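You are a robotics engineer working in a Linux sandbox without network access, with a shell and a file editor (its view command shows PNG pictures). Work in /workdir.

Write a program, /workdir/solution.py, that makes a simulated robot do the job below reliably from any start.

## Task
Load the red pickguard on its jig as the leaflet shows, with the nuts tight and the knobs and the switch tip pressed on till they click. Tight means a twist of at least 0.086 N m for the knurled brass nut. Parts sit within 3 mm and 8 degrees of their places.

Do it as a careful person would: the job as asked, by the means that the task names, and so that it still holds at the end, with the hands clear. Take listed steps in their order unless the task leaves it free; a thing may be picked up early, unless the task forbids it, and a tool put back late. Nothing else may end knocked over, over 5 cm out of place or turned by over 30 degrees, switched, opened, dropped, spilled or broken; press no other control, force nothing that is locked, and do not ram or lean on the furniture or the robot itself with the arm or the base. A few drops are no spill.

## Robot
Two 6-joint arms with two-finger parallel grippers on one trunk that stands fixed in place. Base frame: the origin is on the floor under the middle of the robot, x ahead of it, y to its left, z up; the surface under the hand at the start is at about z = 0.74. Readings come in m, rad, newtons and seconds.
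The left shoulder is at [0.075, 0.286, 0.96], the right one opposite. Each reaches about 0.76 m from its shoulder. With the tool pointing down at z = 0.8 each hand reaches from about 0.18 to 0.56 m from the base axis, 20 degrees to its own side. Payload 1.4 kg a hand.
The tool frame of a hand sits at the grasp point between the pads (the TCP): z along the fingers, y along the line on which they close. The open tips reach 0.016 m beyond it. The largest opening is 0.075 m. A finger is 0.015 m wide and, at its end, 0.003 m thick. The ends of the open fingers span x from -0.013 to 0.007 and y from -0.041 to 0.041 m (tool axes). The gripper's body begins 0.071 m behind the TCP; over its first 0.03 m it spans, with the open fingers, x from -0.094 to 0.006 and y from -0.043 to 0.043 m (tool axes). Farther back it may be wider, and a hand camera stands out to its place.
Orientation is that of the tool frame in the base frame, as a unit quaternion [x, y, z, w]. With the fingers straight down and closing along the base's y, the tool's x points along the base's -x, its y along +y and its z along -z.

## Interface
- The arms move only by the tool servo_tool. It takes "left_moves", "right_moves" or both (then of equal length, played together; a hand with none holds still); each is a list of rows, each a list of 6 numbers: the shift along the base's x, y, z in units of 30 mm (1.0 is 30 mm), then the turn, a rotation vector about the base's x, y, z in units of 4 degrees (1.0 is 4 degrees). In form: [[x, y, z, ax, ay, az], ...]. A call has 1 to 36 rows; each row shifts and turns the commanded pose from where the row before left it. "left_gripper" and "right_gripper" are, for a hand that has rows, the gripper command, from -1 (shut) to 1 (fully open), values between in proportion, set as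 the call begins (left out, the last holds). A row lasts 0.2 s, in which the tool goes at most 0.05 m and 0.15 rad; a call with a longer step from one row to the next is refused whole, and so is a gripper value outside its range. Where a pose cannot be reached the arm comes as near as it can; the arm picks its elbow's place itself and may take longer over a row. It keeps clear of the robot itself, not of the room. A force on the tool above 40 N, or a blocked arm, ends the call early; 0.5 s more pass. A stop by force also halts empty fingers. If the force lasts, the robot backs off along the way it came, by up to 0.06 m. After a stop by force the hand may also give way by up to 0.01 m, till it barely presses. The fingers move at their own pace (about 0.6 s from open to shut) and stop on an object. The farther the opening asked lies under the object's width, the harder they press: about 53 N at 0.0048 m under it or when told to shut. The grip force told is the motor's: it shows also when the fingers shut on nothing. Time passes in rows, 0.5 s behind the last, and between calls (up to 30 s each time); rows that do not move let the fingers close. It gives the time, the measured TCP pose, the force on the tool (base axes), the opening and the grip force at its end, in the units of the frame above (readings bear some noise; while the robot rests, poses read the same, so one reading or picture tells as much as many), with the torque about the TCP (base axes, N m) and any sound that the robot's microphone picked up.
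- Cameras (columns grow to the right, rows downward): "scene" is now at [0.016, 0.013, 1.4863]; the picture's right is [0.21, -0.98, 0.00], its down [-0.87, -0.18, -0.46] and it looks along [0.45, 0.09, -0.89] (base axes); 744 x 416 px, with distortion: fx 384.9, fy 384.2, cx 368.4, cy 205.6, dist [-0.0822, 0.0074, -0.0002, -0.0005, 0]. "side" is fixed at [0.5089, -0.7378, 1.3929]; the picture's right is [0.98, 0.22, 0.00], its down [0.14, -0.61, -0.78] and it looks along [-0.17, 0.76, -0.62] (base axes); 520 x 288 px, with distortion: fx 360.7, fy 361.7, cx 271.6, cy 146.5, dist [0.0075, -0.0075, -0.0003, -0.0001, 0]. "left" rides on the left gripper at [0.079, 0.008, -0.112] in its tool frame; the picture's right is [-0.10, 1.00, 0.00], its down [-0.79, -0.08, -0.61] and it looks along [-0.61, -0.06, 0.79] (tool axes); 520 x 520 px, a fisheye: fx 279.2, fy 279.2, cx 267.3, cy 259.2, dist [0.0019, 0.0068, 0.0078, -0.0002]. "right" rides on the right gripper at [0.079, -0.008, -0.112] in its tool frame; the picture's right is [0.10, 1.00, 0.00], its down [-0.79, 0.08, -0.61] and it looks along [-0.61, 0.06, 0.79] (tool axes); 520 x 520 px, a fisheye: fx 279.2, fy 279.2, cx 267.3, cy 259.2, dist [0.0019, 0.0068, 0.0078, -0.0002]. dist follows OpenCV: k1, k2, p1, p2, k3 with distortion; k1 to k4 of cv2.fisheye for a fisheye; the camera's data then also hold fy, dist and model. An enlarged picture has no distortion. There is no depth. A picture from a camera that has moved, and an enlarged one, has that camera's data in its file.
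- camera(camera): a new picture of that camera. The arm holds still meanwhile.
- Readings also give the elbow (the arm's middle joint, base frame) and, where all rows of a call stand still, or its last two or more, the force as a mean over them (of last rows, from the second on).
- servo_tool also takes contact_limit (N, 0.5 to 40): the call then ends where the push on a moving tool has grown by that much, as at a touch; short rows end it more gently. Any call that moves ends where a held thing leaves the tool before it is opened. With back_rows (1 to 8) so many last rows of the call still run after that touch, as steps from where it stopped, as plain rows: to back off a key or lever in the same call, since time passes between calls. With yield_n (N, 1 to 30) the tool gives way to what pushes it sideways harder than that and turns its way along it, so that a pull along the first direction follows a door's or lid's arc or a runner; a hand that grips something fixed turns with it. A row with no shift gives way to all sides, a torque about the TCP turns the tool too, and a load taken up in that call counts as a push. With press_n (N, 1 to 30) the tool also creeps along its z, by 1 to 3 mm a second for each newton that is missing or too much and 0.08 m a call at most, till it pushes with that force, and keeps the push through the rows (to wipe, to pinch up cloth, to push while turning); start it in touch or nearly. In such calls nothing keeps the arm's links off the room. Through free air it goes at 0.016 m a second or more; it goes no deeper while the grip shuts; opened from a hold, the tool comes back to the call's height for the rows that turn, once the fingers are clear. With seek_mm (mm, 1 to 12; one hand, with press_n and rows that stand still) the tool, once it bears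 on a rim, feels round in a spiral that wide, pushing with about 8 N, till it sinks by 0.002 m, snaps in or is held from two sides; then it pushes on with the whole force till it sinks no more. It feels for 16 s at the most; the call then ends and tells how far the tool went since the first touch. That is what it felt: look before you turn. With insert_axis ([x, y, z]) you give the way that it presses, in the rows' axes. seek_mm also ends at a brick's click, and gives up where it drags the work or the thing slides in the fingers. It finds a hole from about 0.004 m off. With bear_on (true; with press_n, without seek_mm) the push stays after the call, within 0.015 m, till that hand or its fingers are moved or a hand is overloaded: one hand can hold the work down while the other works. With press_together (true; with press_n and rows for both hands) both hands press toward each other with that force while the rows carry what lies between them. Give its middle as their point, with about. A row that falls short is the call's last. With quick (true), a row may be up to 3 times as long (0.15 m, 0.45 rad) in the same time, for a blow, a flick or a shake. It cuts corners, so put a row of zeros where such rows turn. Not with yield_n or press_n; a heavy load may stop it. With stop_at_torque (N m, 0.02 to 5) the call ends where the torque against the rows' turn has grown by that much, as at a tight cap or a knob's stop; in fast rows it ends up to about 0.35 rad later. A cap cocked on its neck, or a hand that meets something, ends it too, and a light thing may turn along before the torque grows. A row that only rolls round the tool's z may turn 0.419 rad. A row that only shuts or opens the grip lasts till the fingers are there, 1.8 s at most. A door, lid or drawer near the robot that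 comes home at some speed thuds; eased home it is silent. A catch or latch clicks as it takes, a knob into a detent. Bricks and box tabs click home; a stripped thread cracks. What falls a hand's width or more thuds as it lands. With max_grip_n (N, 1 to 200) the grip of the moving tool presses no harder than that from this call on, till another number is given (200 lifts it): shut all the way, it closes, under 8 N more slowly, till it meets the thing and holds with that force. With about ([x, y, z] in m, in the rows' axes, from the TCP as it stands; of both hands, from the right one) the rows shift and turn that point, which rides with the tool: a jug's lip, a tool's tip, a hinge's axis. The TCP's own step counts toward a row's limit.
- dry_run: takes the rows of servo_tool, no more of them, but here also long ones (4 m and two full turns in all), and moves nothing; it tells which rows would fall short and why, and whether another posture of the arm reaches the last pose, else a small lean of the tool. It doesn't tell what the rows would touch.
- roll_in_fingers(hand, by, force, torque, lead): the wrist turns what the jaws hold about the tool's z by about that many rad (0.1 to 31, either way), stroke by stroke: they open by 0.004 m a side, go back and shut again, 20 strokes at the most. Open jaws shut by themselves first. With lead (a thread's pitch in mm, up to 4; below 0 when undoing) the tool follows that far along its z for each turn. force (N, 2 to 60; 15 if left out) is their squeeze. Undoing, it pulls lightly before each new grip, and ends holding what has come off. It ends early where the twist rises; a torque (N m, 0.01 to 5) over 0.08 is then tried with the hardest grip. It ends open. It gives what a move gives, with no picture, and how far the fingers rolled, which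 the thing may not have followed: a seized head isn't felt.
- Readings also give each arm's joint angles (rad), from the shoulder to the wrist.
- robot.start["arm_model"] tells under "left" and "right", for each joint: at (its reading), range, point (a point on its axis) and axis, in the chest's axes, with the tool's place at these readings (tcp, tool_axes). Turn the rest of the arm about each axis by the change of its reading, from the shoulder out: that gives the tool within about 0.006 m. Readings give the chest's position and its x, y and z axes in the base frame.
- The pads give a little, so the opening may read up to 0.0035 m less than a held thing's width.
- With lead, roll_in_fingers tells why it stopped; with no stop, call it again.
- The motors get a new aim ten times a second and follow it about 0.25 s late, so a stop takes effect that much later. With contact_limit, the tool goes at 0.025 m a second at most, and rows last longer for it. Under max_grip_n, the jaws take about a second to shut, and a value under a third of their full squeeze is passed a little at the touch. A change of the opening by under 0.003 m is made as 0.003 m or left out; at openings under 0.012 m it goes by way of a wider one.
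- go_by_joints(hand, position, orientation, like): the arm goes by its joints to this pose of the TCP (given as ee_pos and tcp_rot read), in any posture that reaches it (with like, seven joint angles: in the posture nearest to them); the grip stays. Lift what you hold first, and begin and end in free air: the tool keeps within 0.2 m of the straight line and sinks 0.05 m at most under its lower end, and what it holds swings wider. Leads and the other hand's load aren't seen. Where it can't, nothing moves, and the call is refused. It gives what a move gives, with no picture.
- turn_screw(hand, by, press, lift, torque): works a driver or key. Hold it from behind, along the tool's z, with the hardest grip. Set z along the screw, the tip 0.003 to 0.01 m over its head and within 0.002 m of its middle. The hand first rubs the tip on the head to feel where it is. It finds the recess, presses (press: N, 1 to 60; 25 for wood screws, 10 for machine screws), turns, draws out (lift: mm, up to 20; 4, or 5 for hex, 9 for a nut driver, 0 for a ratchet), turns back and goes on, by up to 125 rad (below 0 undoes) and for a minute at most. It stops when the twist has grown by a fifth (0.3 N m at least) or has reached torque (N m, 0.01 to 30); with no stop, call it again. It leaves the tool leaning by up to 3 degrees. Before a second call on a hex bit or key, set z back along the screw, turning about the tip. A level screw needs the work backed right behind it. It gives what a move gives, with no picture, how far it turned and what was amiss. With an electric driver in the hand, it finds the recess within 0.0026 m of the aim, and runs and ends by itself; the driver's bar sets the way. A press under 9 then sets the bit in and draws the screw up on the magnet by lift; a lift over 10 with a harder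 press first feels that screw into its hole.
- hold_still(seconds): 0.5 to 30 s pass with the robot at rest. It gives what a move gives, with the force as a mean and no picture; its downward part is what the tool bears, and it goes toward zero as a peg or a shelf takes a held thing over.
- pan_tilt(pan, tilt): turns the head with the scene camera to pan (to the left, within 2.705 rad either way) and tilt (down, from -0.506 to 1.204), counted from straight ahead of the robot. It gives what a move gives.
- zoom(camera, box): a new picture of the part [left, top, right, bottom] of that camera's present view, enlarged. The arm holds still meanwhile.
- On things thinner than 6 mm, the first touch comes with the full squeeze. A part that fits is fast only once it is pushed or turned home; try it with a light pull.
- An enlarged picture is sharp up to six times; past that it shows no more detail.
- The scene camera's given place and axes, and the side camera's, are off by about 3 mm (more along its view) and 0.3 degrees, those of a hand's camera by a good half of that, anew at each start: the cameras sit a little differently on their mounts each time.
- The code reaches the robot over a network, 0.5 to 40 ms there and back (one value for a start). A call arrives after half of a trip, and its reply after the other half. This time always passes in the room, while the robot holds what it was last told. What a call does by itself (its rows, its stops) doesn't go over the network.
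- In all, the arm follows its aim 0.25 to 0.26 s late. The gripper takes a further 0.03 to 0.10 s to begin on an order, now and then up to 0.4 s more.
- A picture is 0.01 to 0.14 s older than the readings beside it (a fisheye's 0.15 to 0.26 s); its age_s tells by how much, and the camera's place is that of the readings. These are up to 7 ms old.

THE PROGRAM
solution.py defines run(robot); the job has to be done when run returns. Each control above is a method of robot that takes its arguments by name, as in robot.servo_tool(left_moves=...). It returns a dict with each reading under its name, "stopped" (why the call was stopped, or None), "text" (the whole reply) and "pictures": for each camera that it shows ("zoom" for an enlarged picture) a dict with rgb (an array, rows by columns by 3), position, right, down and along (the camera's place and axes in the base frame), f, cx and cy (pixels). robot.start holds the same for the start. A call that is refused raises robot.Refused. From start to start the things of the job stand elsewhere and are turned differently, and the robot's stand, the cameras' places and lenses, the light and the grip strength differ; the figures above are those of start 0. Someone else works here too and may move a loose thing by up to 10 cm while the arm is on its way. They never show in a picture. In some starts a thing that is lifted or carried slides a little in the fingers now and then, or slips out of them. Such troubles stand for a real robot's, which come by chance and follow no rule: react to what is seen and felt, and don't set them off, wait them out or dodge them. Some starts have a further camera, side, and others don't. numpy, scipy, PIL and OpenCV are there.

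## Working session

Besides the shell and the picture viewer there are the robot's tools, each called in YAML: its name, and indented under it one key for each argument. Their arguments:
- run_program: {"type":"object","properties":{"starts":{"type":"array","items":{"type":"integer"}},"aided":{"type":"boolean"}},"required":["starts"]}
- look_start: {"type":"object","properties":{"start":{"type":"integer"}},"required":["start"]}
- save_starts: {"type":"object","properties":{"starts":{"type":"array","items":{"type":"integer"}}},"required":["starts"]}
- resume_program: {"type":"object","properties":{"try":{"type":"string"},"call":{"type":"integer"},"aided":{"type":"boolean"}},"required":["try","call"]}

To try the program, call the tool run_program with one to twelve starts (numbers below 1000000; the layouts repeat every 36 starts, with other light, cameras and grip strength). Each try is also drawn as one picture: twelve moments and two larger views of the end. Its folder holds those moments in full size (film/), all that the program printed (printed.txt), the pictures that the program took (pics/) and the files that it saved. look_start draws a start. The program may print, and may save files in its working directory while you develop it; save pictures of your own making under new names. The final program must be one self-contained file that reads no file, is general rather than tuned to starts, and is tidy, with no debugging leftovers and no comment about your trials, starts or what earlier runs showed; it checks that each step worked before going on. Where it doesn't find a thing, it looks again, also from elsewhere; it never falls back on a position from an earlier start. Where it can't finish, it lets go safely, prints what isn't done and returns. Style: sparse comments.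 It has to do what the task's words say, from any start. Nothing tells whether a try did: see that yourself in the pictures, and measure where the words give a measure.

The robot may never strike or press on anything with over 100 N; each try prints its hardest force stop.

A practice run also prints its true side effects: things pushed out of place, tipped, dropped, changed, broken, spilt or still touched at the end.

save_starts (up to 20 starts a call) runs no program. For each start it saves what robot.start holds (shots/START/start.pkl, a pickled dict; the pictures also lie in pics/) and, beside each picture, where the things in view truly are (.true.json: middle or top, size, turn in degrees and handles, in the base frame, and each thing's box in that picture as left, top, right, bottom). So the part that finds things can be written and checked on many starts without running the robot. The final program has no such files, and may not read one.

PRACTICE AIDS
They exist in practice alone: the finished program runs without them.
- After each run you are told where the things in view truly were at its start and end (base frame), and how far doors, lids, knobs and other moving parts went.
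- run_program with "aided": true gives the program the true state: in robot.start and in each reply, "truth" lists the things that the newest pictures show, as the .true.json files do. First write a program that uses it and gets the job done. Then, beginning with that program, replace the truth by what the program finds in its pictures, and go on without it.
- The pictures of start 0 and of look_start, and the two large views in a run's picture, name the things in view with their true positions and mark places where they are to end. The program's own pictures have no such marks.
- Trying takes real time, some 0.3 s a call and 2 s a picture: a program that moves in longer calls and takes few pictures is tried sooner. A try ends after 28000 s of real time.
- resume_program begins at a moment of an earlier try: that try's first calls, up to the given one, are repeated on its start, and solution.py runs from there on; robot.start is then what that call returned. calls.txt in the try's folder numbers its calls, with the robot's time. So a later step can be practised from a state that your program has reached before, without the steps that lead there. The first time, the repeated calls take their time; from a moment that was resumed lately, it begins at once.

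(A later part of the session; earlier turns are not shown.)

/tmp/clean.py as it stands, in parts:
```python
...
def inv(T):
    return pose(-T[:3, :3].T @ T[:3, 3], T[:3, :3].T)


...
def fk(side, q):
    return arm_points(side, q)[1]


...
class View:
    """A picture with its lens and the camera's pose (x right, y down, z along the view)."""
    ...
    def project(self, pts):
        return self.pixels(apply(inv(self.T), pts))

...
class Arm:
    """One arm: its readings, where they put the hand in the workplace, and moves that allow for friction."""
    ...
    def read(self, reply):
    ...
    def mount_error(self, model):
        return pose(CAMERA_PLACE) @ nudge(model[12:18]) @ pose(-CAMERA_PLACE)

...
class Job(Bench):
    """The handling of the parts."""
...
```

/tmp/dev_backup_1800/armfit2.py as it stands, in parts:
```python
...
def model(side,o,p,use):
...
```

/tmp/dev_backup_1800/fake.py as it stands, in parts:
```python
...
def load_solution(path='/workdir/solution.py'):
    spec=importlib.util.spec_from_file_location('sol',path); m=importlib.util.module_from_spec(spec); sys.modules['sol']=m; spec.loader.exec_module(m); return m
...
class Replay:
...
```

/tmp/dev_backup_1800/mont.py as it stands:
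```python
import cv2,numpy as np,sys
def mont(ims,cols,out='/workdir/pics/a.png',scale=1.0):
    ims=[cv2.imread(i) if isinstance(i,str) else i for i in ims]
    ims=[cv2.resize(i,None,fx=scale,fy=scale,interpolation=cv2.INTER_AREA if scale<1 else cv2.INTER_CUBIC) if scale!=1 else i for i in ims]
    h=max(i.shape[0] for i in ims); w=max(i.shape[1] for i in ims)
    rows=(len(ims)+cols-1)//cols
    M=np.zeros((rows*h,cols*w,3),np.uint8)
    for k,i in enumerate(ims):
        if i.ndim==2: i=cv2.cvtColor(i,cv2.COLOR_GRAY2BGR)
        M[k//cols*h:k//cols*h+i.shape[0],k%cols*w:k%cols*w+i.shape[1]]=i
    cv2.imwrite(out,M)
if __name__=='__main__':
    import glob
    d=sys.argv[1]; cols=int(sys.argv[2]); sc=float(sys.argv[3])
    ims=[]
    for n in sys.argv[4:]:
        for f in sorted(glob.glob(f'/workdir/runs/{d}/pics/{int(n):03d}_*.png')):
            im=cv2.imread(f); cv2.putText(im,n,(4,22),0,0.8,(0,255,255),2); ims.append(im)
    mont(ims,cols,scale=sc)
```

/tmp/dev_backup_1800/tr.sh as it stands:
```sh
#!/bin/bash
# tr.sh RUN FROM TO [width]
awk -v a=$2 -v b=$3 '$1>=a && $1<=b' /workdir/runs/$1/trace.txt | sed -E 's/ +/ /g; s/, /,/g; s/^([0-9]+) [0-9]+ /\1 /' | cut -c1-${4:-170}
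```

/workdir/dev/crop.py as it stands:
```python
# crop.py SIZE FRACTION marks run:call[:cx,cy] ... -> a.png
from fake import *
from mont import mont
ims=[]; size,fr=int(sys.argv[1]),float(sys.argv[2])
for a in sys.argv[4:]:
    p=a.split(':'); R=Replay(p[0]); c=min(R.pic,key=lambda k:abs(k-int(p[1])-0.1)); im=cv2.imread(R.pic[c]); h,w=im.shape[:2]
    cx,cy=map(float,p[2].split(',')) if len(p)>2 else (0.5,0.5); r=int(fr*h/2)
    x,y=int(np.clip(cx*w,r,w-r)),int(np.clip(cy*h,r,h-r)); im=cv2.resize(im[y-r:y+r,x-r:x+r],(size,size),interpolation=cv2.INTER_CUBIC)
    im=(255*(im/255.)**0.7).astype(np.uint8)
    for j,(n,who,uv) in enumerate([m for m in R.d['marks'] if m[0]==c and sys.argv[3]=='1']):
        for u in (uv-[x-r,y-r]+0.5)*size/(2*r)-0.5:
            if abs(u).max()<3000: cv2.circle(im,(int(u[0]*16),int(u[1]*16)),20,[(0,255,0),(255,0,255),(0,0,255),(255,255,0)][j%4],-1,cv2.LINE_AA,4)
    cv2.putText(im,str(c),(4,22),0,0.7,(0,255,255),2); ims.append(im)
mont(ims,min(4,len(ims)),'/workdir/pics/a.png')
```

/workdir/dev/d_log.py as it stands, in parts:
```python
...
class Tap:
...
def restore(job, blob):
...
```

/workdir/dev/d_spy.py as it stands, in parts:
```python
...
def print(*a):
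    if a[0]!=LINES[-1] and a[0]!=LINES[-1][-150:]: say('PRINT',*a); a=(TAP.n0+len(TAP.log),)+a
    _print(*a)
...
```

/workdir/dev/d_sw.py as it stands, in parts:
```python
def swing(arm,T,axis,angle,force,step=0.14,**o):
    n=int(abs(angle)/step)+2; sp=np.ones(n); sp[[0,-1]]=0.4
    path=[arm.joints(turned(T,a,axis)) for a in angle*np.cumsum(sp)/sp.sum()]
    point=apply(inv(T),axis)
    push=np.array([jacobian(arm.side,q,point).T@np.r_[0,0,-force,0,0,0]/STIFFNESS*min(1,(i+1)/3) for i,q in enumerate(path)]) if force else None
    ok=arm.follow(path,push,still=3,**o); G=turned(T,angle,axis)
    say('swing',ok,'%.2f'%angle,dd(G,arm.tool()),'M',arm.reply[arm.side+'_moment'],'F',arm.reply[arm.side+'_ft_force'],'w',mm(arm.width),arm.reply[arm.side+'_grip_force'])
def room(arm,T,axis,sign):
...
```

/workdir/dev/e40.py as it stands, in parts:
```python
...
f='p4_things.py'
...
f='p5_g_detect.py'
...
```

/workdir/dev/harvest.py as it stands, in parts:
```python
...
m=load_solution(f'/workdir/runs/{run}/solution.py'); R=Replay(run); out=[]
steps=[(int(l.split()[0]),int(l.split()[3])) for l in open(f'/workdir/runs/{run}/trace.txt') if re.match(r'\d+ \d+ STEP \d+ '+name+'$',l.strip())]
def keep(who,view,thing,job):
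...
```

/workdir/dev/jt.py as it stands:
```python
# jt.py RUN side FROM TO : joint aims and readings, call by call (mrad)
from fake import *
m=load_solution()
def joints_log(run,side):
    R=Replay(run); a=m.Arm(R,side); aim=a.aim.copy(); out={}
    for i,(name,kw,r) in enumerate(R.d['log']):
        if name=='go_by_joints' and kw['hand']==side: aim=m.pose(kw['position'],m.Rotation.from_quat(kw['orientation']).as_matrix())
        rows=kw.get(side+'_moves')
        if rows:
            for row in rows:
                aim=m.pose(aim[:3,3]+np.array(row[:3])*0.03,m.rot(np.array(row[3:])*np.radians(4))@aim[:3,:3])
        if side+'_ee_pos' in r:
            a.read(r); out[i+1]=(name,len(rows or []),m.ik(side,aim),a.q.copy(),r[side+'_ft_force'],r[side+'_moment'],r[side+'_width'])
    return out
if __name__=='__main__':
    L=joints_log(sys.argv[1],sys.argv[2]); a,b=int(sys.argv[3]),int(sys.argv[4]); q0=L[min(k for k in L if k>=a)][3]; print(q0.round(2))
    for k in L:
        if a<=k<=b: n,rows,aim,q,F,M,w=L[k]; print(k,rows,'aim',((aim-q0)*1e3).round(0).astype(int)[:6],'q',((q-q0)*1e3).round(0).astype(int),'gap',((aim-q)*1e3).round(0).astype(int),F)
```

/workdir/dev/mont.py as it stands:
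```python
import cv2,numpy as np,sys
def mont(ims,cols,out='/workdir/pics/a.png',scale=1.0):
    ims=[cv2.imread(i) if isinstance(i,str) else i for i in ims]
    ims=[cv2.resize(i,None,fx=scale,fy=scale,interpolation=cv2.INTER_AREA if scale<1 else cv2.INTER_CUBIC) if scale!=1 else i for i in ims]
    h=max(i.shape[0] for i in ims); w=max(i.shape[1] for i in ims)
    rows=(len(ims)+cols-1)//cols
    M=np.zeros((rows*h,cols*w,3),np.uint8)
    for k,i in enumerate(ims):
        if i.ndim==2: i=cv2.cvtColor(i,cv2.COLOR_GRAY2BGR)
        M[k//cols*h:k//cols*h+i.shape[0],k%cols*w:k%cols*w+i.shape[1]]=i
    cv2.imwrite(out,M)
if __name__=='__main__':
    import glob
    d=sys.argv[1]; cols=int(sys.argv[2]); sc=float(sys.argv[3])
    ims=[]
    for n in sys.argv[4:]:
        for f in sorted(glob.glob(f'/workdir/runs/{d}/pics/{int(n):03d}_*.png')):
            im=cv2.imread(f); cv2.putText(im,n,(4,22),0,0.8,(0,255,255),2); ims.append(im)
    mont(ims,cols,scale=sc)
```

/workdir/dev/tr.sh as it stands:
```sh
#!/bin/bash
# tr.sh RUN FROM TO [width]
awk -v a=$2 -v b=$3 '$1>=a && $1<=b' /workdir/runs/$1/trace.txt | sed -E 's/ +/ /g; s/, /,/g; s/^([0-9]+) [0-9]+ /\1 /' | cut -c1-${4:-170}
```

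View /workdir/pics/a.png

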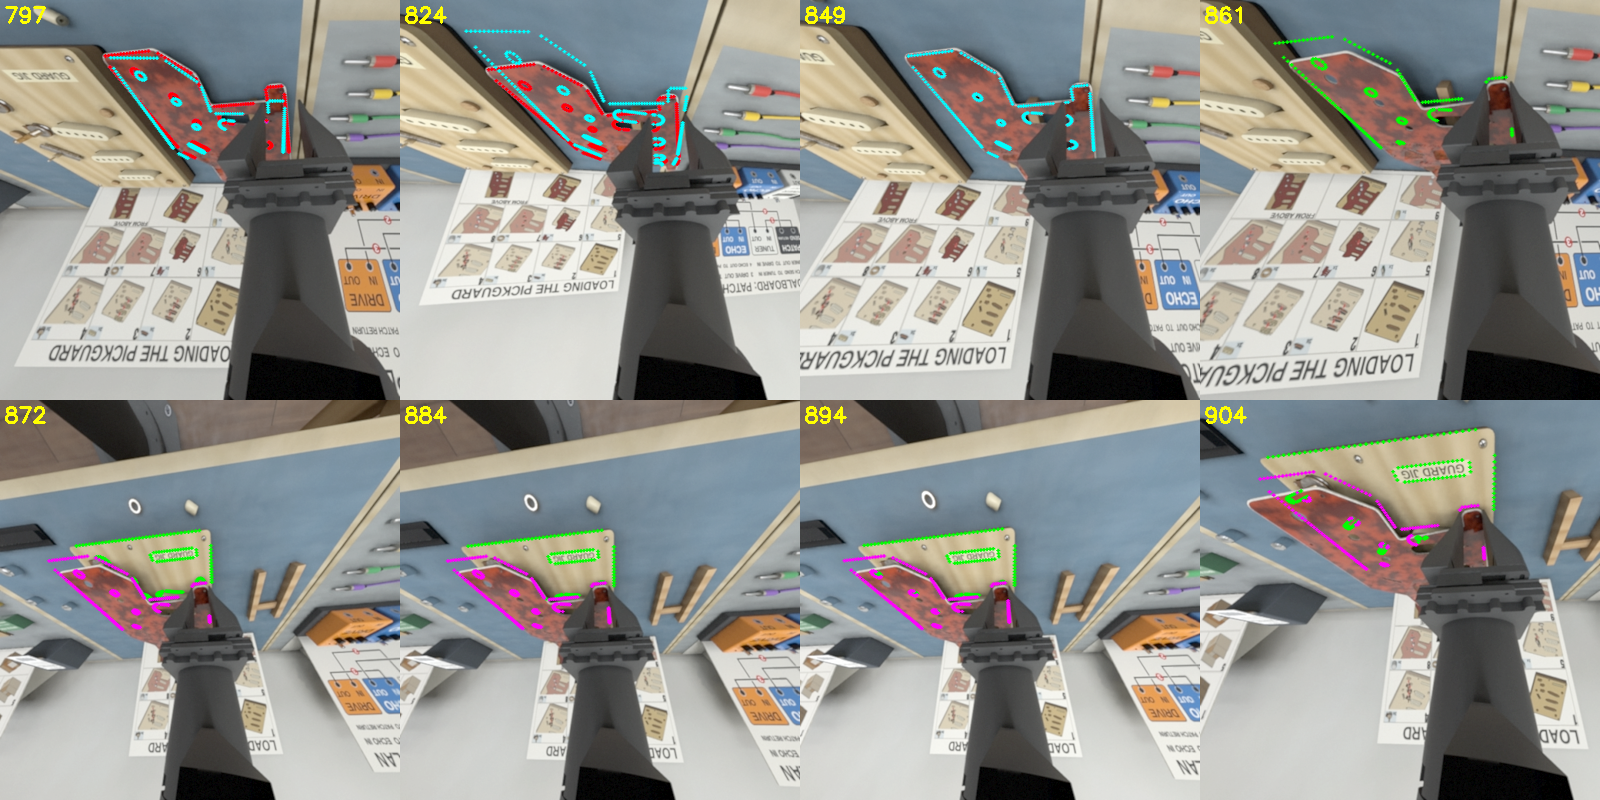

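```bash
cd /workdir/dev && ./tr.sh 038_start74 797 797 120; ./tr.sh 038_start74 824 824 120;  ./tr.sh 038_start74 849 849 120; for r in ../runs/038_start{78,84,87,40,43,46} ../runs/036_start*; do n=$(grep -n "PICK pickguard" $r/trace.txt | head -1 | cut -d: -f1); [ -n "$n" ] && echo $(basename $r) $(tail -n +$n $r/trace.txt | grep -m1 PICK | sed -E 's/.*(lean -?[0-9]+).*/\1/') $(tail -n +$n $r/trace.txt | grep -m3 "fit match" | awk '{print $6}') "|" $(tail -n +$n $r/trace.txt | grep -m2 "grip" | awk '{print $5}') "|" $(tail -n +$n $r/trace.txt | grep -m1 "fit see_held" | cut -d' ' -f8-) $(tail -n +$n $r/trace.txt | grep -m9 "fit see_held" | awk '{print $6}') "|" $(tail -n +$n $r/trace.txt | grep -m1 "guard \[" | sed 's/.*guard//'); done
```

```text
797 fit match sup 0.55 n 251 [1.0,-3.9,-0.8] [0.2,-0.1,-0.4]
797 fit match sup 0.55 n 251 [1.0,-0.4,-0.8] [0.2,-0.1,-0.4]
797 fit match sup 0.55 n 251 [1.0,-0.5,-0.8] [0.2,-0.1,-1.4]
797 fit match sup 0.27 n 221 [-5.2,2.2,0.1] [-0.0,0.1,-2.0]
824 fit match sup 0.57 n 312 [0.9,-1.9,-0.9] [0.3,0.0,-0.4]
824 fit match sup 0.57 n 312 [0.4,1.8,-0.9] [0.3,0.0,-0.4]
824 fit match sup 0.57 n 312 [0.4,1.8,-0.9] [0.3,0.0,-1.4]
824 fit match sup 0.20 n 326 [0.5,-4.2,0.2] [-0.1,0.1,-1.3]
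849 fit match sup 0.61 n 251 [0.1,-1.5,-1.1] [0.6,0.0,-0.1]
849 fit match sup 0.61 n 251 [0.1,-1.5,-1.1] [0.6,0.0,-0.1]
849 fit match sup 0.62 n 251 [0.1,-1.5,-1.1] [0.6,0.0,-1.1]
849 fit match sup 0.61 n 251 [-0.2,1.9,-1.1] [0.6,0.0,2.9]
038_start78 lean -0 0.67 0.67 0.67 | 26.0 24.3 | sup 0.51 n 154 [0.1, -0.3, 0.3] [-1.7, -0.8, 1.1] 0.51 0.69 0.68 0.68 0.68 0.68 0.70 0.72 0.74 | [0.4, 7.6, 43.1] [2.4, 0.9, 1.7]
038_start84 lean -0 0.57 0.57 0.57 | 25.4 24.7 | sup 0.31 n 163 [0.8, 0.3, 0.4] [0.0, -0.5, 1.6] 0.31 0.53 0.59 0.59 0.58 0.61 0.63 0.62 0.66 | [1.3, 8.7, 41.9] [1.4, 2.7, 2.2]
038_start87 lean -0 0.62 0.62 0.62 | 26.0 24.2 | sup 0.62 n 157 [1.1, 0.7, 0.3] [-1.1, -1.1, 2.7] 0.62 0.64 0.66 0.68 0.65 0.65 0.68 0.66 0.68 | [-2.9, 2.0, 44.0] [1.6, 1.3, 0.1]
038_start40 lean -0 0.62 0.27 0.38 | 25.2 24.5 | sup 0.35 n 187 [0.0, -0.4, 0.2] [0.1, 1.7, 0.7] 0.35 0.32 0.31 0.30 0.31 0.32 0.43 0.64 0.69 | [-3.5, 3.1, 46.2] [0.8, 0.9, 0.4]
038_start43 lean -0 0.66 0.66 0.66 | 25.5 24.8 | sup 0.45 n 162 [0.4, 0.1, 0.3] [-1.4, -1.0, 0.6] 0.45 0.49 0.63 0.62 0.63 0.63 0.63 0.64 0.69 | [1.1, 5.8, 40.6] [2.3, 1.9, 2.8]
038_start46 lean -0 0.67 0.67 0.67 | 25.2 24.5 | sup 0.26 n 168 [0.1, 0.1, -0.1] [0.3, -0.1, 0.6] 0.26 0.61 0.64 0.64 0.64 0.64 0.68 0.69 0.71 | [1.2, 5.3, 46.9] [0.7, 1.8, 3.0]
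036_start37 lean -0 0.66 0.66 0.66 | 24.0 35.2 | sup 0.67 n 148 [-0.2, -0.2, -0.2] [-1.6, -1.3, 2.4] 0.67 0.72 0.73 0.73 0.71 0.72 0.75 0.73 0.75 | [-3.5, 4.2, 43.7] [1.6, 2.2, 0.6]
036_start42 lean -0 0.62 0.62 0.62 | 24.1 35.0 | sup 0.64 n 146 [0.3, 0.3, -0.4] [-1.3, -1.9, 2.3] 0.64 0.65 0.68 0.68 0.66 0.69 0.70 0.70 0.70 | [-0.6, 2.2, 44.9] [1.5, 1.6, 0.3]
036_start44 lean -0 0.64 0.64 0.65 | 24.3 35.3 | sup 0.76 n 158 [-0.1, 0.1, -0.1] [-0.4, -0.2, 1.8] 0.76 0.70 0.72 0.71 0.69 0.71 0.73 0.71 0.74 | [-1.7, 0.5, 47.0] [0.7, 0.7, 0.3]
036_start47 lean -0 0.57 0.57 0.57 | 24.2 35.2 | sup 0.68 n 147 [0.7, -0.1, 0.4] [-0.7, -1.3, 2.0] 0.68 0.68 0.67 0.68 0.66 0.66 0.68 0.68 0.67 | [-5.0, 2.5, 45.5] [1.1, 1.6, -0.1]
036_start48 lean -0 0.61 0.28 0.27 | 24.8 35.2 | sup 0.68 n 154 [0.2, -0.4, 0.3] [-0.3, 0.4, 2.6] 0.68 0.67 0.68 0.67 0.65 0.68 0.69 0.70 0.71 | [-2.8, 5.2, 45.6] [0.8, 1.0, 0.4]
036_start51 lean -0 0.65 0.65 0.65 | 24.1 35.0 | sup 0.62 n 145 [0.3, 0.7, -0.4] [-1.5, -0.7, 2.6] 0.62 0.64 0.69 0.69 0.68 0.68 0.70 0.71 0.72 | [-2.2, 3.3, 42.9] [2.1, 1.7, 0.1]
036_start52 lean -0 0.64 0.64 0.64 | 24.2 35.1 | sup 0.50 n 168 [0.3, 0.1, 0.4] [-2.6, 0.4, -0.1] 0.50 0.66 0.68 0.69 0.68 0.68 0.69 0.68 0.71 | [-0.4, 5.0, 42.9] [2.8, 0.4, 1.2]
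036_start53 lean -0 0.64 0.64 0.64 | 24.2 35.5 | sup 0.52 n 145 [0.8, 0.1, 0.4] [-2.0, -1.8, 2.4] 0.52 0.41 0.44 0.46 0.50 0.59 0.62 0.65 0.68 | [-1.2, 1.7, 43.7] [1.6, 1.3, 0.2]
```

```bash
cd /workdir/dev && python jt.py 038_start74 left 797 807 | cut -c1-150;  python jt.py 038_start74 left 824 832 | cut -c1-150; python crop.py 600 0.35 0 038_start74:797:0.68,0.3 038_start74:824:0.68,0.3 038_start74:861:0.72,0.27; cat p0_kin.py | sed -n 1,142p | grep -n "def \|^[A-Z_, ]* =" | cut -c1-150
```

```text
[ 0.5  0.8  1.5  0.8  0.  -0.4]
798 5 aim [ -7   7  23 -20   1  11] q [0 0 0 0 0 0] gap [ -7   7  23 -20   1  11] [0.6, 0.9, 4.2]
799 2 aim [  4  15  26 -31   1   3] q [ 5  0  0  0  0 -2] gap [ -1  15  26 -31   0   6] [0.4, -0.7, 4.4]
800 1 aim [ 2 29 -8  3  1  2] q [  4  11 -19  21   0  -2] gap [ -2  17  11 -17   1   4] [-1.9, -1.6, 0.8]
801 1 aim [ 2 44 -8 18  1  2] q [  6  14 -21  25  -4  -4] gap [-5 30 13 -6  5  6] [-1.1, -0.4, 5.0]
802 1 aim [ 2 47 -8 18  1  2] q [  4  17 -26  29  -1  -2] gap [ -2  30  19 -11   3   4] [-0.2, -0.8, 4.9]
803 1 aim [ 2 53 -8 21  1  2] q [  7  19 -28  31  -3  -3] gap [ -5  35  21 -11   4   5] [0.2, -0.4, 5.4]
804 1 aim [ 2 55 -8 21  1  2] q [  6  19 -28  31  -3  -3] gap [ -4  36  21 -10   4   5] [0.0, -0.5, 6.5]
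805 1 aim [ 2 55 -8 19  1  2] q [  5  20 -30  32  -3  -2] gap [ -4  35  22 -13   4   4] [-0.3, -0.2, 7.2]
806 1 aim [ 2 55 -8 19  1  2] q [  5  43 -24  26   6  -2] gap [-4 12 17 -6 -4  4] [0.6, 1.0, 2.1]
807 1 aim [ 2 55 -8 19  1  2] q [  5  43 -24  26   6  -2] gap [-4 12 16 -6 -5  4] [0.6, 0.7, 2.3]
[ 0.6  0.6  1.8  0.5 -0.  -0.3]
825 5 aim [ 0  9  5 -8  5 -1] q [0 0 0 0 0 0] gap [ 0  9  5 -8  5 -1] [-0.4, 0.4, 1.1]
826 2 aim [  2  18   8 -21 -10  -1] q [  2   0   5 -10  -4  -2] gap [  1  18   3 -11  -6   1] [-0.1, -0.7, 2.4]
827 1 aim [ -1  17  -2 -16  -3   2] q [ 1  1  4 -9 -3 -1] gap [-2 17 -6 -7  0  4] [-0.2, -0.8, 2.7]
828 1 aim [ -1  21  -2 -17  -3   2] q [ 1  1  4 -9 -3 -1] gap [-2 20 -6 -8  0  4] [-1.3, 0.6, 3.6]
829 1 aim [ -1  24  -2 -20  -3   2] q [  1   2   4 -10  -4  -2] gap [ -2  22  -6 -10   1   4] [-0.4, -0.5, 2.6]
830 1 aim [ -1  28  -2 -22  -3   2] q [  1  10   1 -12  -2  -1] gap [ -2  17  -3 -10  -1   4] [-2.0, -0.2, 2.6]
831 1 aim [ -1  28  -2 -22  -3   2] q [  1  17   0 -21  -1   0] gap [-2 10 -2 -1 -2  3] [0.5, 0.4, -0.5]
832 1 aim [ -1  28  -2 -22  -3   2] q [  1  17   1 -21  -1   0] gap [-1 10 -2 -1 -2  3] [0.3, 0.7, 0.3]
12:PI = np.pi
13:SIDES = ("left", "right")
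14:DOWN = np.diag([-1.0, 1.0, -1.0])
17:def rot(v):
21:def rotvec(R):
25:def rot_z(a):
30:def rot_y(a):
35:def rot_x(a):
40:def pose(p=(0, 0, 0), R=None):
41:    T = np.eye(4)
48:def flat_pose(x, y, z, yaw):
52:def inv(T):
56:def apply(T, pts):
60:def shifted(T, d):
64:def yaw_of(T):
68:def wrap(a, period=2 * PI):
72:def norm(v):
77:JOINT_LOW = np.array([-2.55, -1.535, 0.035, -1.535, -1.535, -2.059])
78:JOINT_HIGH = np.array([2.55, 2.059, 3.054, 1.535, 1.535, 2.059])
79:UPPER, FORE, FORE_BEND = 0.264, np.hypot(0.245, 0.06), np.arctan2(0.06, 0.245)
80:WRIST_DROP, WRIST_IN_TOOL = 0.074, np.array([-0.044, 0.0, -0.1663])
81:ARM_ROOT = {"left": np.array([0.06, 0.3, 0.96]), "right": np.array([0.06, -0.3, 0.96])}
84:def arm_points(side, q):
86:    Z = rot_z(q[0])
92:    R = Z @ rot_y(pitch) @ rot_x(q[4]) @ rot_z(q[5]) @ DOWN
96:def fk(side, q):
100:def ik(side, T):
102:    R = T[..., :3, :3]
106:    M = R @ DOWN
120:def joint_margin(q):
126:def jacobian(side, q, point=(0, 0, 0)):
129:    Z = rot_z(q[0])
135:def gravity_torque(side, q):
```

View /workdir/pics/a.png

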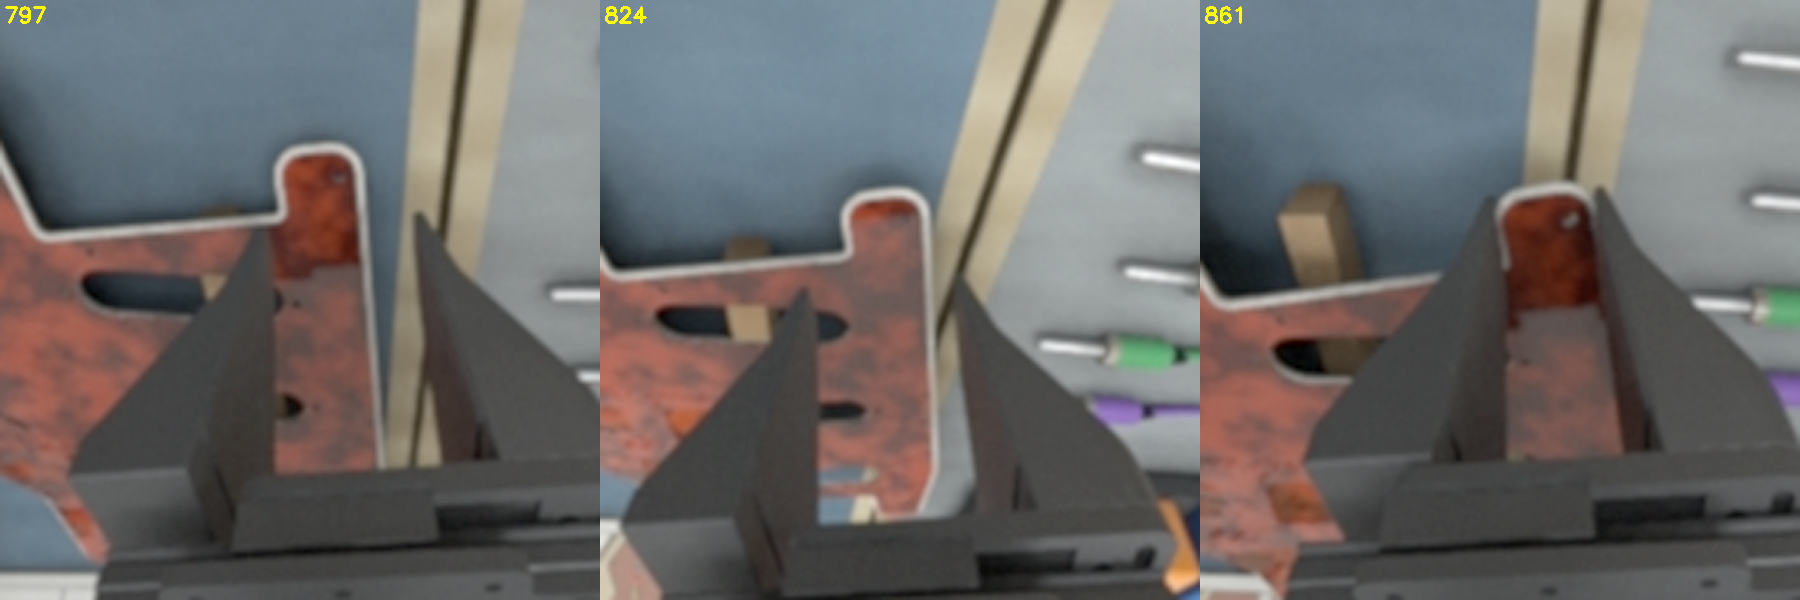

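```bash
cd /workdir/dev && cat fake.py | head -70; cat p1_cam.py; cat t58.py | head -30; sed -n 1,141p p2_shape.py | grep -n "def \|class " | cut -c1-140
```

```text
# kinematic stand-in that only checks that the code runs (pictures come from a logged run or are blank)
import pickle,sys,glob,cv2,numpy as np,importlib.util
def load_solution(path='/workdir/solution.py'):
    spec=importlib.util.spec_from_file_location('sol',path); m=importlib.util.module_from_spec(spec); sys.modules['sol']=m; spec.loader.exec_module(m); return m
class Diverged(BaseException): pass
class Replay:
    fake=True
    class Refused(Exception): pass
    def __init__(s,run):
        s.d=pickle.load(open(f'/workdir/runs/{run}/log.pkl','rb')); s.start=s.d['start']; s.i=0
        s.files=[f for f in sorted(glob.glob(f'/workdir/runs/{run}/pics/*.png'),key=lambda f:int(f.split('/')[-1].split('_')[0])) if not f.split('/')[-1].startswith('000_')]
        s.pic={}; k=0
        n=sum(len(r['pictures']) for _,_,r in s.d['log']); k=len(s.files)-n
        for i,(name,kw,r) in enumerate(s.d['log']):
            for c in r['pictures']: s.pic[i+1]=s.files[k]; k+=1
    def __getattr__(s,name):
        def call(**kw):
            if s.i>=len(s.d['log']) or s.d['log'][s.i][0]!=name: raise Diverged(f'call {s.i+1}: {name}')
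            r=dict(s.d['log'][s.i][2]); s.i+=1
            r['pictures']={c:dict(p,rgb=cv2.imread(s.pic[s.i])[:,:,::-1]) for c,p in r['pictures'].items()}
            return r
        return call
def sheet(run,calls,cols=4,size=460,out='/workdir/pics/a.png',marks=True):
    from mont import mont
    R=Replay(run); ims=[]
    for c in calls:
        c=min(R.pic,key=lambda k:abs(k-c-0.1)); im=cv2.imread(R.pic[c]); k=size/im.shape[1]; im=cv2.resize(im,None,fx=k,fy=k,interpolation=cv2.INTER_AREA if k<1 else cv2.INTER_CUBIC)
        for j,(n,who,uv) in enumerate([m for m in R.d['marks'] if m[0]==c and marks]):
            for u in (uv+0.5)*k-0.5:
                if abs(u).max()<3000: cv2.circle(im,(int(u[0]*16),int(u[1]*16)),11,[(0,255,0),(255,0,255),(0,0,255),(255,255,0)][j%4],-1,cv2.LINE_AA,4)
        cv2.putText(im,str(c),(4,22),0,0.7,(0,255,255),2); ims.append(im)
    mont(ims,min(cols,len(ims)),out)
if __name__=='__main__':
    if sys.argv[1]=='replay':
        m=load_solution(); m.run(Replay(sys.argv[2])); open('/workdir/pics/trace.txt','w').write('\n'.join(m.LINES)+'\n')
    else: sheet(sys.argv[1],[int(x) for x in sys.argv[4:]],int(sys.argv[2]),int(sys.argv[3]))


class View:
    """A picture with its lens and the camera's pose (x right, y down, z along the view)."""

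    def __init__(self, data):
        self.rgb = np.ascontiguousarray(data["rgb"])
        self.h, self.w = self.rgb.shape[:2]
        axes = np.array([data["right"], data["down"], data["along"]], float).T
        self.T = pose(data["position"], Rotation.from_matrix(axes).as_matrix())
        self.f = np.array([data["f"], data.get("fy", data["f"])], float)
        self.c = np.array([data["cx"], data["cy"]], float)
        self.model = data.get("model")
        self.dist = np.array(data.get("dist", np.zeros(5)), float)
        self.tool = None

    def pixels(self, pts):
        """Pixels of points given in the camera's own axes."""
        k = self.dist
        if self.model == "fisheye":
            r = np.maximum(np.hypot(pts[..., 0], pts[..., 1]), 1e-9)
            t = np.arctan2(r, pts[..., 2])
            t2 = t * t
            xy = pts[..., :2] * (t * (1 + t2 * (k[0] + t2 * (k[1] + t2 * (k[2] + t2 * k[3])))) / r)[..., None]
        else:
            xy = pts[..., :2] / np.maximum(pts[..., 2:], 1e-3)
            if self.model:
                r2 = np.minimum((xy * xy).sum(-1, keepdims=True), 3.0)
                xy = xy * (1 + r2 * (k[0] + r2 * k[1]))
        return xy * self.f + self.c

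    def project(self, pts):
        return self.pixels(apply(inv(self.T), pts))

    def inside(self, uv, border=0):
        return ((uv[..., 0] >= border) & (uv[..., 0] <= self.w - 1 - border)
                & (uv[..., 1] >= border) & (uv[..., 1] <= self.h - 1 - border))

    def on_plane(self, uv, z):
        """Where the rays of these pixels of an enlarged picture meet a level plane."""
        xy = (np.asarray(uv, float) - self.c) / self.f
        rays = np.concatenate([xy, np.ones_like(xy[..., :1])], -1) @ self.T[:3, :3].T
        return self.T[:3, 3] + rays * ((z - self.T[2, 3]) / rays[..., 2:])

    def sample(self, uv, image=None):
        uv = np.asarray(uv, np.float32)
        grid = uv if uv.ndim == 3 else uv[None]
        out = cv2.remap(self.rgb if image is None else image, grid[..., 0], grid[..., 1],
                        cv2.INTER_LINEAR, borderMode=cv2.BORDER_REPLICATE)
        return out if uv.ndim == 3 else out[0]


def level_view(views, z, low, high, cell):
    """Pictures from one place joined into one that looks straight down on a part of the plane at z."""
    eye = views[0].T[:3, 3]
    rows, columns = np.ceil((np.array(high) - low) / cell).astype(int)
    flat = View(dict(rgb=np.zeros((rows, columns, 3), np.uint8), position=eye, right=[0, -1, 0], down=[-1, 0, 0],
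                     along=[0, 0, -1], f=(eye[2] - z) / cell, cx=(high[1] - eye[1]) / cell, cy=(high[0] - eye[0]) / cell))
    pts = flat.on_plane(np.stack(np.meshgrid(np.arange(columns), np.arange(rows)), -1), z).astype(np.float32)
    total, weights = np.zeros((rows, columns, 3), np.float32), np.zeros((rows, columns), np.float32)
    for view in views:
        uv = view.project(pts).astype(np.float32)
        weight = np.clip(np.minimum(uv, [view.w - 1, view.h - 1] - uv).min(-1), 0, 40).astype(np.float32) ** 2
        total += view.sample(uv) * weight[..., None]
        weights += weight
    flat.rgb, flat.covered = (total / np.maximum(weights, 1e-6)[..., None] + 0.5).astype(np.uint8), weights > 0
    flat.cell = cell
    return flat
from fake import *
import time
np.set_printoptions(precision=2,suppress=True,linewidth=200)
m=load_solution(); R=Replay('036_start36'); m.TAP=m.Tap(R); m.LINES.append(''); job=m.Job(m.TAP); m.restore(job,R.d['saved'][416])
for t in job.things(): t.unsure=False
print(m.listing(job))
def seat_of(step): return job.jig.pose @ m.flat_pose(step.spot[0]*1e-3, step.spot[1]*1e-3, step.seat*1e-3, np.radians(step.spot[2]))
nut=m.Thing(m.NUT,m.flat_pose(0.172,-0.152,0.74,0)); job.loose.append(nut)
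pot=[t for t in job.loose if t.name=='pot'][0]
for t,step in ((nut,m.STEPS[11]),(pot,m.STEPS[8])):
    t0=time.time(); leg=job.plan(t,step,seat_of(step)); print(t.name,leg and (leg.arm.side,leg.final,leg.cost,np.degrees(np.arcsin(-leg.grasp[2,0]))),time.time()-t0)
    if leg: arm=leg.arm; T=t.pose@leg.grasp; op=m.gape(leg.width)
    else: arm,T,depth,shift=m.plan_slide(job.arms,t,job.relief(t),job.low[0]); op=0; print(arm.side,'down in tool',-T[2,:3],'tip',m.apply(T,m.FINGERTIP)*1e3,depth,shift,time.time()-t0)
    arm.q=m.PARKED[arm.side]; p=m.route(arm,arm.joints(m.above(T,m.HOVER)),job.relief(),op); print(len(p),m.body_gap(arm,np.array([arm.tool(q) for q in p]),op)[-22:]*1e3,time.time()-t0)
    tools=m.random_tools(400000,1.0); tools[:,:3,3]=t.pose[:3,3]+[0,0,0.0006+0.015*(t is pot)]-tools[:,:3,:3]@m.FINGERTIP
    tools=tools[np.abs(tools[:,2,1])<0.35][:40000]; tools[:,2,3]+=0.0006+0.015*(t is pot)+0.74-m.hand_in(tools,0.016)[:,:,2].min(1)
    for arm in job.arms:
        c=m.ease(arm,tools,0.024,job.relief(t)); ok=np.isfinite(c); print(arm.side,ok.sum(),[(round(c[i],1),np.degrees(np.arcsin(-tools[i,2,:2])).round().tolist()) for i in np.argsort(c+3*np.abs(tools[:,2,1]))[:6] if ok[i]])
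6:def ring(r, n=24, centre=(0, 0), start=0.0):
11:def rectangle(x0, x1, y0, y1):
15:def box(length, width):
19:def stadium(length, width, n=10):
25:def tapered(half_length, half_width, straight, end):
30:def placed(outline, x, y, degrees=0.0):
34:def raised(outline, z):
38:def loft(*levels):
42:def prism(outline, z0, z1):
46:def lathe(*profile, n=28):
50:def unit(v):
54:def line_samples(a, b, step, polarity, face1, face2, crease):
62:def mark(outline, z, polarity=0, step=2.0, closed=True, face=(0, 0, 1)):
69:def side_normals(body):
73:def body_edges(body, step, creases):
87:class Solid:
90:    def __init__(self, corners):
95:    def distance(self, pts):
98:    def hides(self, eye, pts, grow=-0.00005):
106:class Shape:
109:    def __init__(self, bodies, marks=(), bulk=(), step=2.0, creases=True):
115:    def measure(self):
120:    def moved(self, T):
129:    def hides(self, eye, pts, grow=-0.00005):
136:    def shown(self, eye):
```

```bash
cd /workdir/dev && sed -n 50,141p p2_shape.py; cat > fing.py <<'E'
# hand pictures of a run, with the camera's pose in the tool frame
from fake import *
from mont import mont
m=load_solution()
def hand_views(run,side,calibrated=True):
    R=Replay(run); m.TAP=m.Tap(R); m.LINES.append(''); job=m.Job(m.TAP); m.restore(job,R.d['saved'][min(R.d['saved'])])
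    arm=[a for a in job.arms if a.side==side][0]; a=m.Arm(R,side); out=[]
    for i,(name,kw,r) in enumerate(R.d['log']):
        if side+'_ee_pos' in r: a.read(r)
        if name=='zoom' and kw['camera']==side:
            out.append((i+1,R.pic[i+1],r['pictures']['zoom'],m.fk(side,a.q),a.width,r.get(side+'_grip_force')))
    def opened(e):
        v=m.View(dict(e[2],rgb=cv2.imread(e[1])[:,:,::-1])); v.T=(arm.mount_error(arm.model) if calibrated else np.eye(4))@m.inv(e[3])@v.T; v.width=e[4]; v.call=e[0]; return v
    return out,opened,arm
def lines(w):
    L=[]
    for s in (1,-1):
        for a,b in (((7,0,16),(7,0,-30)),((7,0,16),(-3,0,16)),((-3,0,16),(-35,0,-16)),((7,0,16),(7,3,16)),((7,3,16),(7,8,-9))):
            L.append(np.linspace(a,b,14)*[1e-3,s*1e-3,1e-3]+[0,s*w/2,0])
    return np.vstack(L)
def crop(v,s,size=400,half=0.012,pts=None):
    c=v.project(np.array([0.002,s*(v.width/2+0.001),0.008])); r=half*v.f[0]/0.15
    k=size/(2*r); M=np.array([[k,0,size/2-k*c[0]],[0,k,size/2-k*c[1]]]); im=cv2.warpAffine(v.rgb[:,:,::-1],M,(size,size),flags=cv2.INTER_CUBIC); im=(255*(im/255.)**0.55).astype(np.uint8)
    for u in v.project(lines(v.width) if pts is None else pts)@M[:,:2].T+M[:,2]:
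        if abs(u).max()<3000: cv2.circle(im,(int(u[0]*16),int(u[1]*16)),20,(0,255,0),-1,cv2.LINE_AA,4)
    cv2.putText(im,str(v.call),(4,22),0,0.7,(0,255,255),2); return im
if __name__=='__main__':
    ims=[]
    for a in sys.argv[1:]:
        run,side,c=a.split(':'); E,op,arm=hand_views(run,side); v=op(min(E,key=lambda e:abs(e[0]-int(c)))); ims+=[crop(v,-1),crop(v,1)]; print(a,v.f,v.width,(arm.model[12:18]*1e3).round(1))
    mont(ims,4,'/workdir/pics/a.png')
E
python fing.py 038_start74:left:795 038_start83:left:75 038_start45:right:97 038_start87:left:731
```

```text
def unit(v):
    return v / np.linalg.norm(v, axis=-1, keepdims=True)


def line_samples(a, b, step, polarity, face1, face2, crease):
    """Rows of position, direction, polarity, the two faces' normals and a flag for sharp edges."""
    n = max(1, int(norm(b - a) / step + 0.437))
    margin = 0.06 if n > 1 else 0.0
    return [np.r_[(a + (b - a) * s) * MM, unit(b - a), polarity, face1, face2, crease]
            for s in margin + (1 - 2 * margin) * (np.arange(n) + 0.5) / n]


def mark(outline, z, polarity=0, step=2.0, closed=True, face=(0, 0, 1)):
    """Edges of an anticlockwise outline on a level face; polarity +1 if it is brighter inside, -1 if darker."""
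    pts = raised(outline, z)
    pairs = zip(pts, np.roll(pts, -1, 0) if closed else pts[1:])
    return np.array([row for a, b in pairs for row in line_samples(a, b, step, polarity * face[2], face, face, 1)])


def side_normals(body):
    return unit(np.cross(np.roll(body, -1, 1)[:-1] - body[:-1], body[1:] - body[:-1]))


def body_edges(body, step, creases):
    n = body.shape[1]
    faces = np.vstack([np.tile([0, 0, -1.0], (1, n, 1)), side_normals(body), np.tile([0, 0, 1.0], (1, n, 1))])
    rows = []
    for level, pts in enumerate(body):
        for i in range(n):
            pairs = [(pts[(i + 1) % n], faces[level, i], faces[level + 1, i])]
            if level + 1 < len(body):
                pairs.append((body[level + 1, i], faces[level + 1, i - 1], faces[level + 1, i]))
            for end, one, two in pairs:
                rows += line_samples(pts[i], end, step, 0, one, two, creases and one @ two < 0.6)
    return np.array(rows)


class Solid:
    """A convex body as the planes round it, from its corners in mm."""

    def __init__(self, corners):
        self.corners = np.reshape(corners, (-1, 3)) * MM
        planes = np.unique(ConvexHull(self.corners).equations.round(7), axis=0)
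        self.normals, self.offsets = planes[:, :3], -planes[:, 3]

    def distance(self, pts):
        return (pts @ self.normals.T - self.offsets).max(-1)

    def hides(self, eye, pts, grow=-0.00005):
        depth = self.offsets + grow - pts @ self.normals.T
        speed = (eye - pts) @ self.normals.T
        speed[np.abs(speed) < 1e-12] = 1e-12
        t = depth / speed
        return np.where(speed < 0, t, 0).max(1, initial=0) < np.where(speed > 0, t, 1).min(1, initial=1)


class Shape:
    """A thing's convex bodies with the edges that a camera can see on it; bulk only takes up room."""

    def __init__(self, bodies, marks=(), bulk=(), step=2.0, creases=True):
        self.solids = [Solid(body) for body in list(bodies) + list(bulk)]
        self.marks = list(marks)
        self.edges = np.vstack([body_edges(body, step, creases) for body in bodies] + self.marks)
        self.measure()

    def measure(self):
        self.corners = np.vstack([solid.corners for solid in self.solids])
        self.centre = (self.corners.min(0) + self.corners.max(0)) / 2
        self.radius = np.linalg.norm(self.corners - self.centre, axis=1).max()

    def moved(self, T):
        shape = copy(self)
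        shape.solids = [Solid(apply(T, solid.corners) / MM) for solid in self.solids]
        shape.edges = self.edges.copy()
        for k in (0, 3, 7, 10):
            shape.edges[:, k:k + 3] = self.edges[:, k:k + 3] @ T[:3, :3].T + (k == 0) * T[:3, 3]
        shape.measure()
        return shape

    def hides(self, eye, pts, grow=-0.00005):
        hidden = np.zeros(len(pts), bool)
        near = np.linalg.norm(np.cross(unit(pts - eye), self.centre - eye), axis=1) < self.radius + 0.002
        if near.any():
            hidden[near] = np.any([solid.hides(eye, pts[near], grow) for solid in self.solids], 0)
        return hidden

    def shown(self, eye):
        """Which edge samples can be seen from this point in the shape's own axes."""
        e = self.edges
        one, two = (((eye - e[:, :3]) * e[:, k:k + 3]).sum(1) > 0 for k in (7, 10))
        keep = np.flatnonzero((one != two) | (one & (e[:, 13] > 0)))
        return keep[~self.hides(eye, e[keep, :3])]
038_start74:left:795 [718.9 718.9] 0.0221 [-0.1 -1.3 -2.9  0.3  0.2  0.5]
038_start83:left:75 [644.7 644.7] 0.0264 [ 1.6 -0.1 -0.1  1.8 -0.3  0. ]
038_start45:right:97 [685.6 685.6] 0.0125 [ 0.3 -1.1  1.4 -0.7  0.9  0.5]
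038_start87:left:731 [167.9 167.9] 0.0353 [-0.1  0.   3.   3.3  0.3 -0.1]
```

View /workdir/pics/a.png

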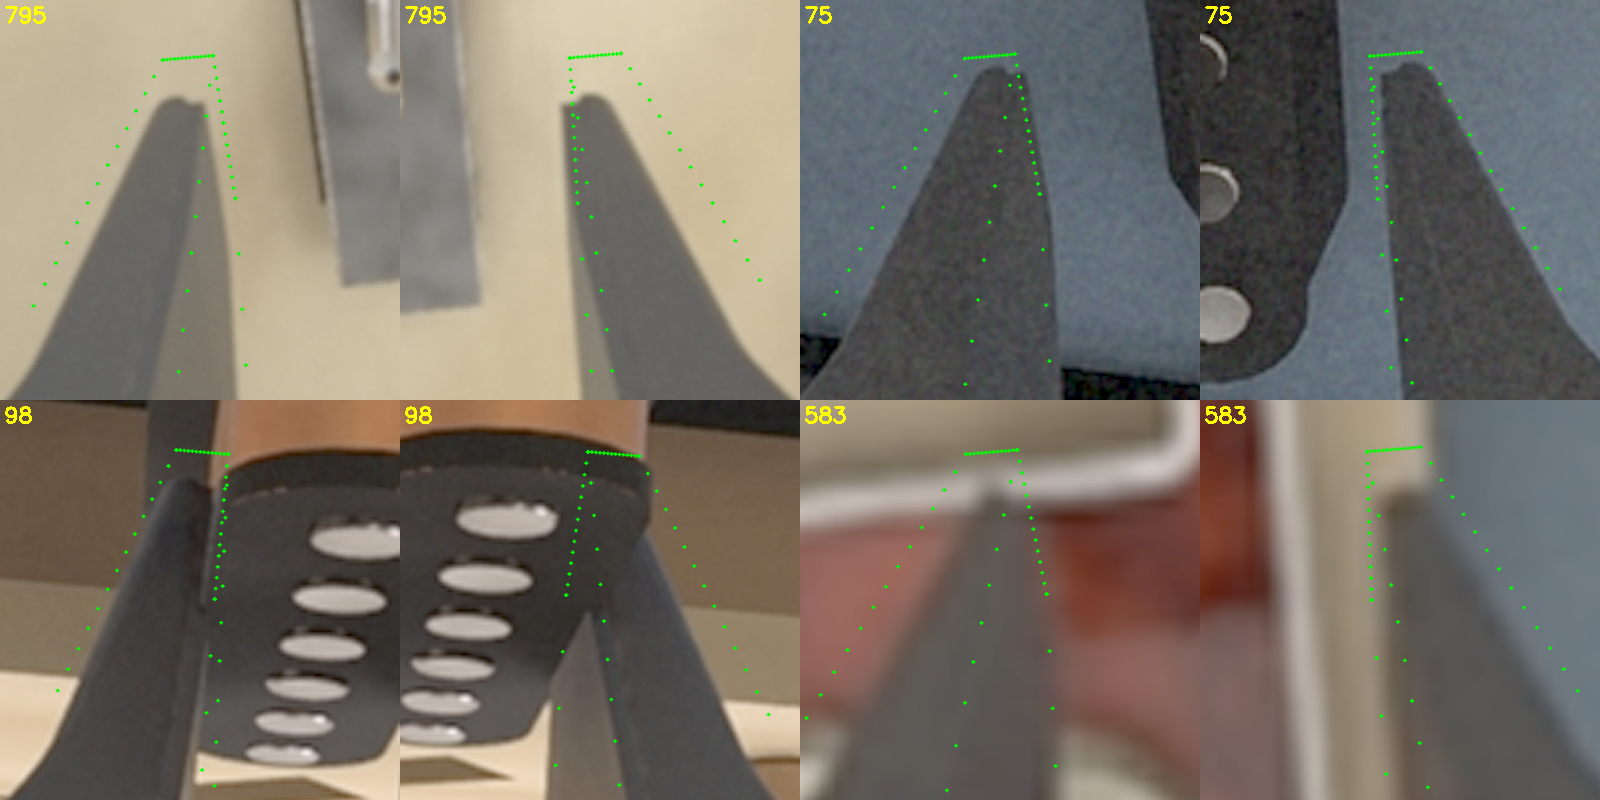

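```bash
cd /workdir/dev && ls ../runs | grep -E "^03[3-8]" | tr '\n' ' '; cat > t59.py <<'E'
from fake import *
from mont import mont
import glob,os
m=load_solution(); np.set_printoptions(precision=2,suppress=True,linewidth=200)
def calib_views(run):
    R=Replay(run); out={}
    T=open(f'/workdir/runs/{run}/trace.txt').read().split('\n')
    arms={s:m.Arm(R,s) for s in m.SIDES}; models={}
    ends=[(int(l.split()[0]),l) for l in T if ' calibrate ' in l]
    if not ends: return {}
    for i,(name,kw,r) in enumerate(R.d['log'][:ends[-1][0]]):
        for s,a in arms.items():
            if s+'_ee_pos' in r: a.read(r)
        if name=='zoom' and kw['camera'] in arms:
            s=kw['camera']; a=arms[s]; d=r['pictures']['zoom']
            out.setdefault(s,[]).append((R.pic[i+1],d,m.fk(s,a.q),a.width))
            for c,l in ends:
                if c==i+1 and '[' in l: models[s]=np.array(eval(l[l.index('['):]))
    return {s:(v,models.get(s)) for s,v in out.items()}
if __name__=='__main__':
    D={}; seen=set()
    for run in sorted(os.listdir('/workdir/runs'),reverse=True):
        st=run.split('start')[-1]
        if st in seen or not os.path.exists(f'/workdir/runs/{run}/trace.txt'): continue
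        try: c=calib_views(run)
        except Exception as e: continue
        if len(c)==2 and all(len(v[0])>5 for v in c.values()): seen.add(st); D[run]=c
    print(len(D),list(D)); pickle.dump(D,open('calviews.pkl','wb'))
E
timeout 500 python t59.py
```

```text
033_start0 033_start11 033_start17 033_start2 033_start6 034_start0 034_start15 034_start17 035_start0 035_start15 035_start17 035_start2 036_start36 036_start37 036_start38 036_start42 036_start44 036_start47 036_start48 036_start51 036_start52 036_start53 037_start36 038_start39 038_start40 038_start41 038_start43 038_start45 038_start46 038_start72 038_start74 038_start78 038_start83 038_start84 038_start87 38 ['038_start87', '038_start84', '038_start83', '038_start78', '038_start74', '038_start72', '038_start46', '038_start45', '038_start43', '038_start41', '038_start40', '038_start39', '036_start53', '036_start52', '036_start51', '036_start48', '036_start47', '036_start44', '036_start42', '036_start38', '036_start37', '036_start36', '035_start2', '035_start17', '035_start15', '035_start0', '033_start6', '033_start11', '030_start7', '030_start4', '030_start3', '030_start13', '030_start12', '030_start10', '029_start8', '029_start5', '029_start16', '029_start1']
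```

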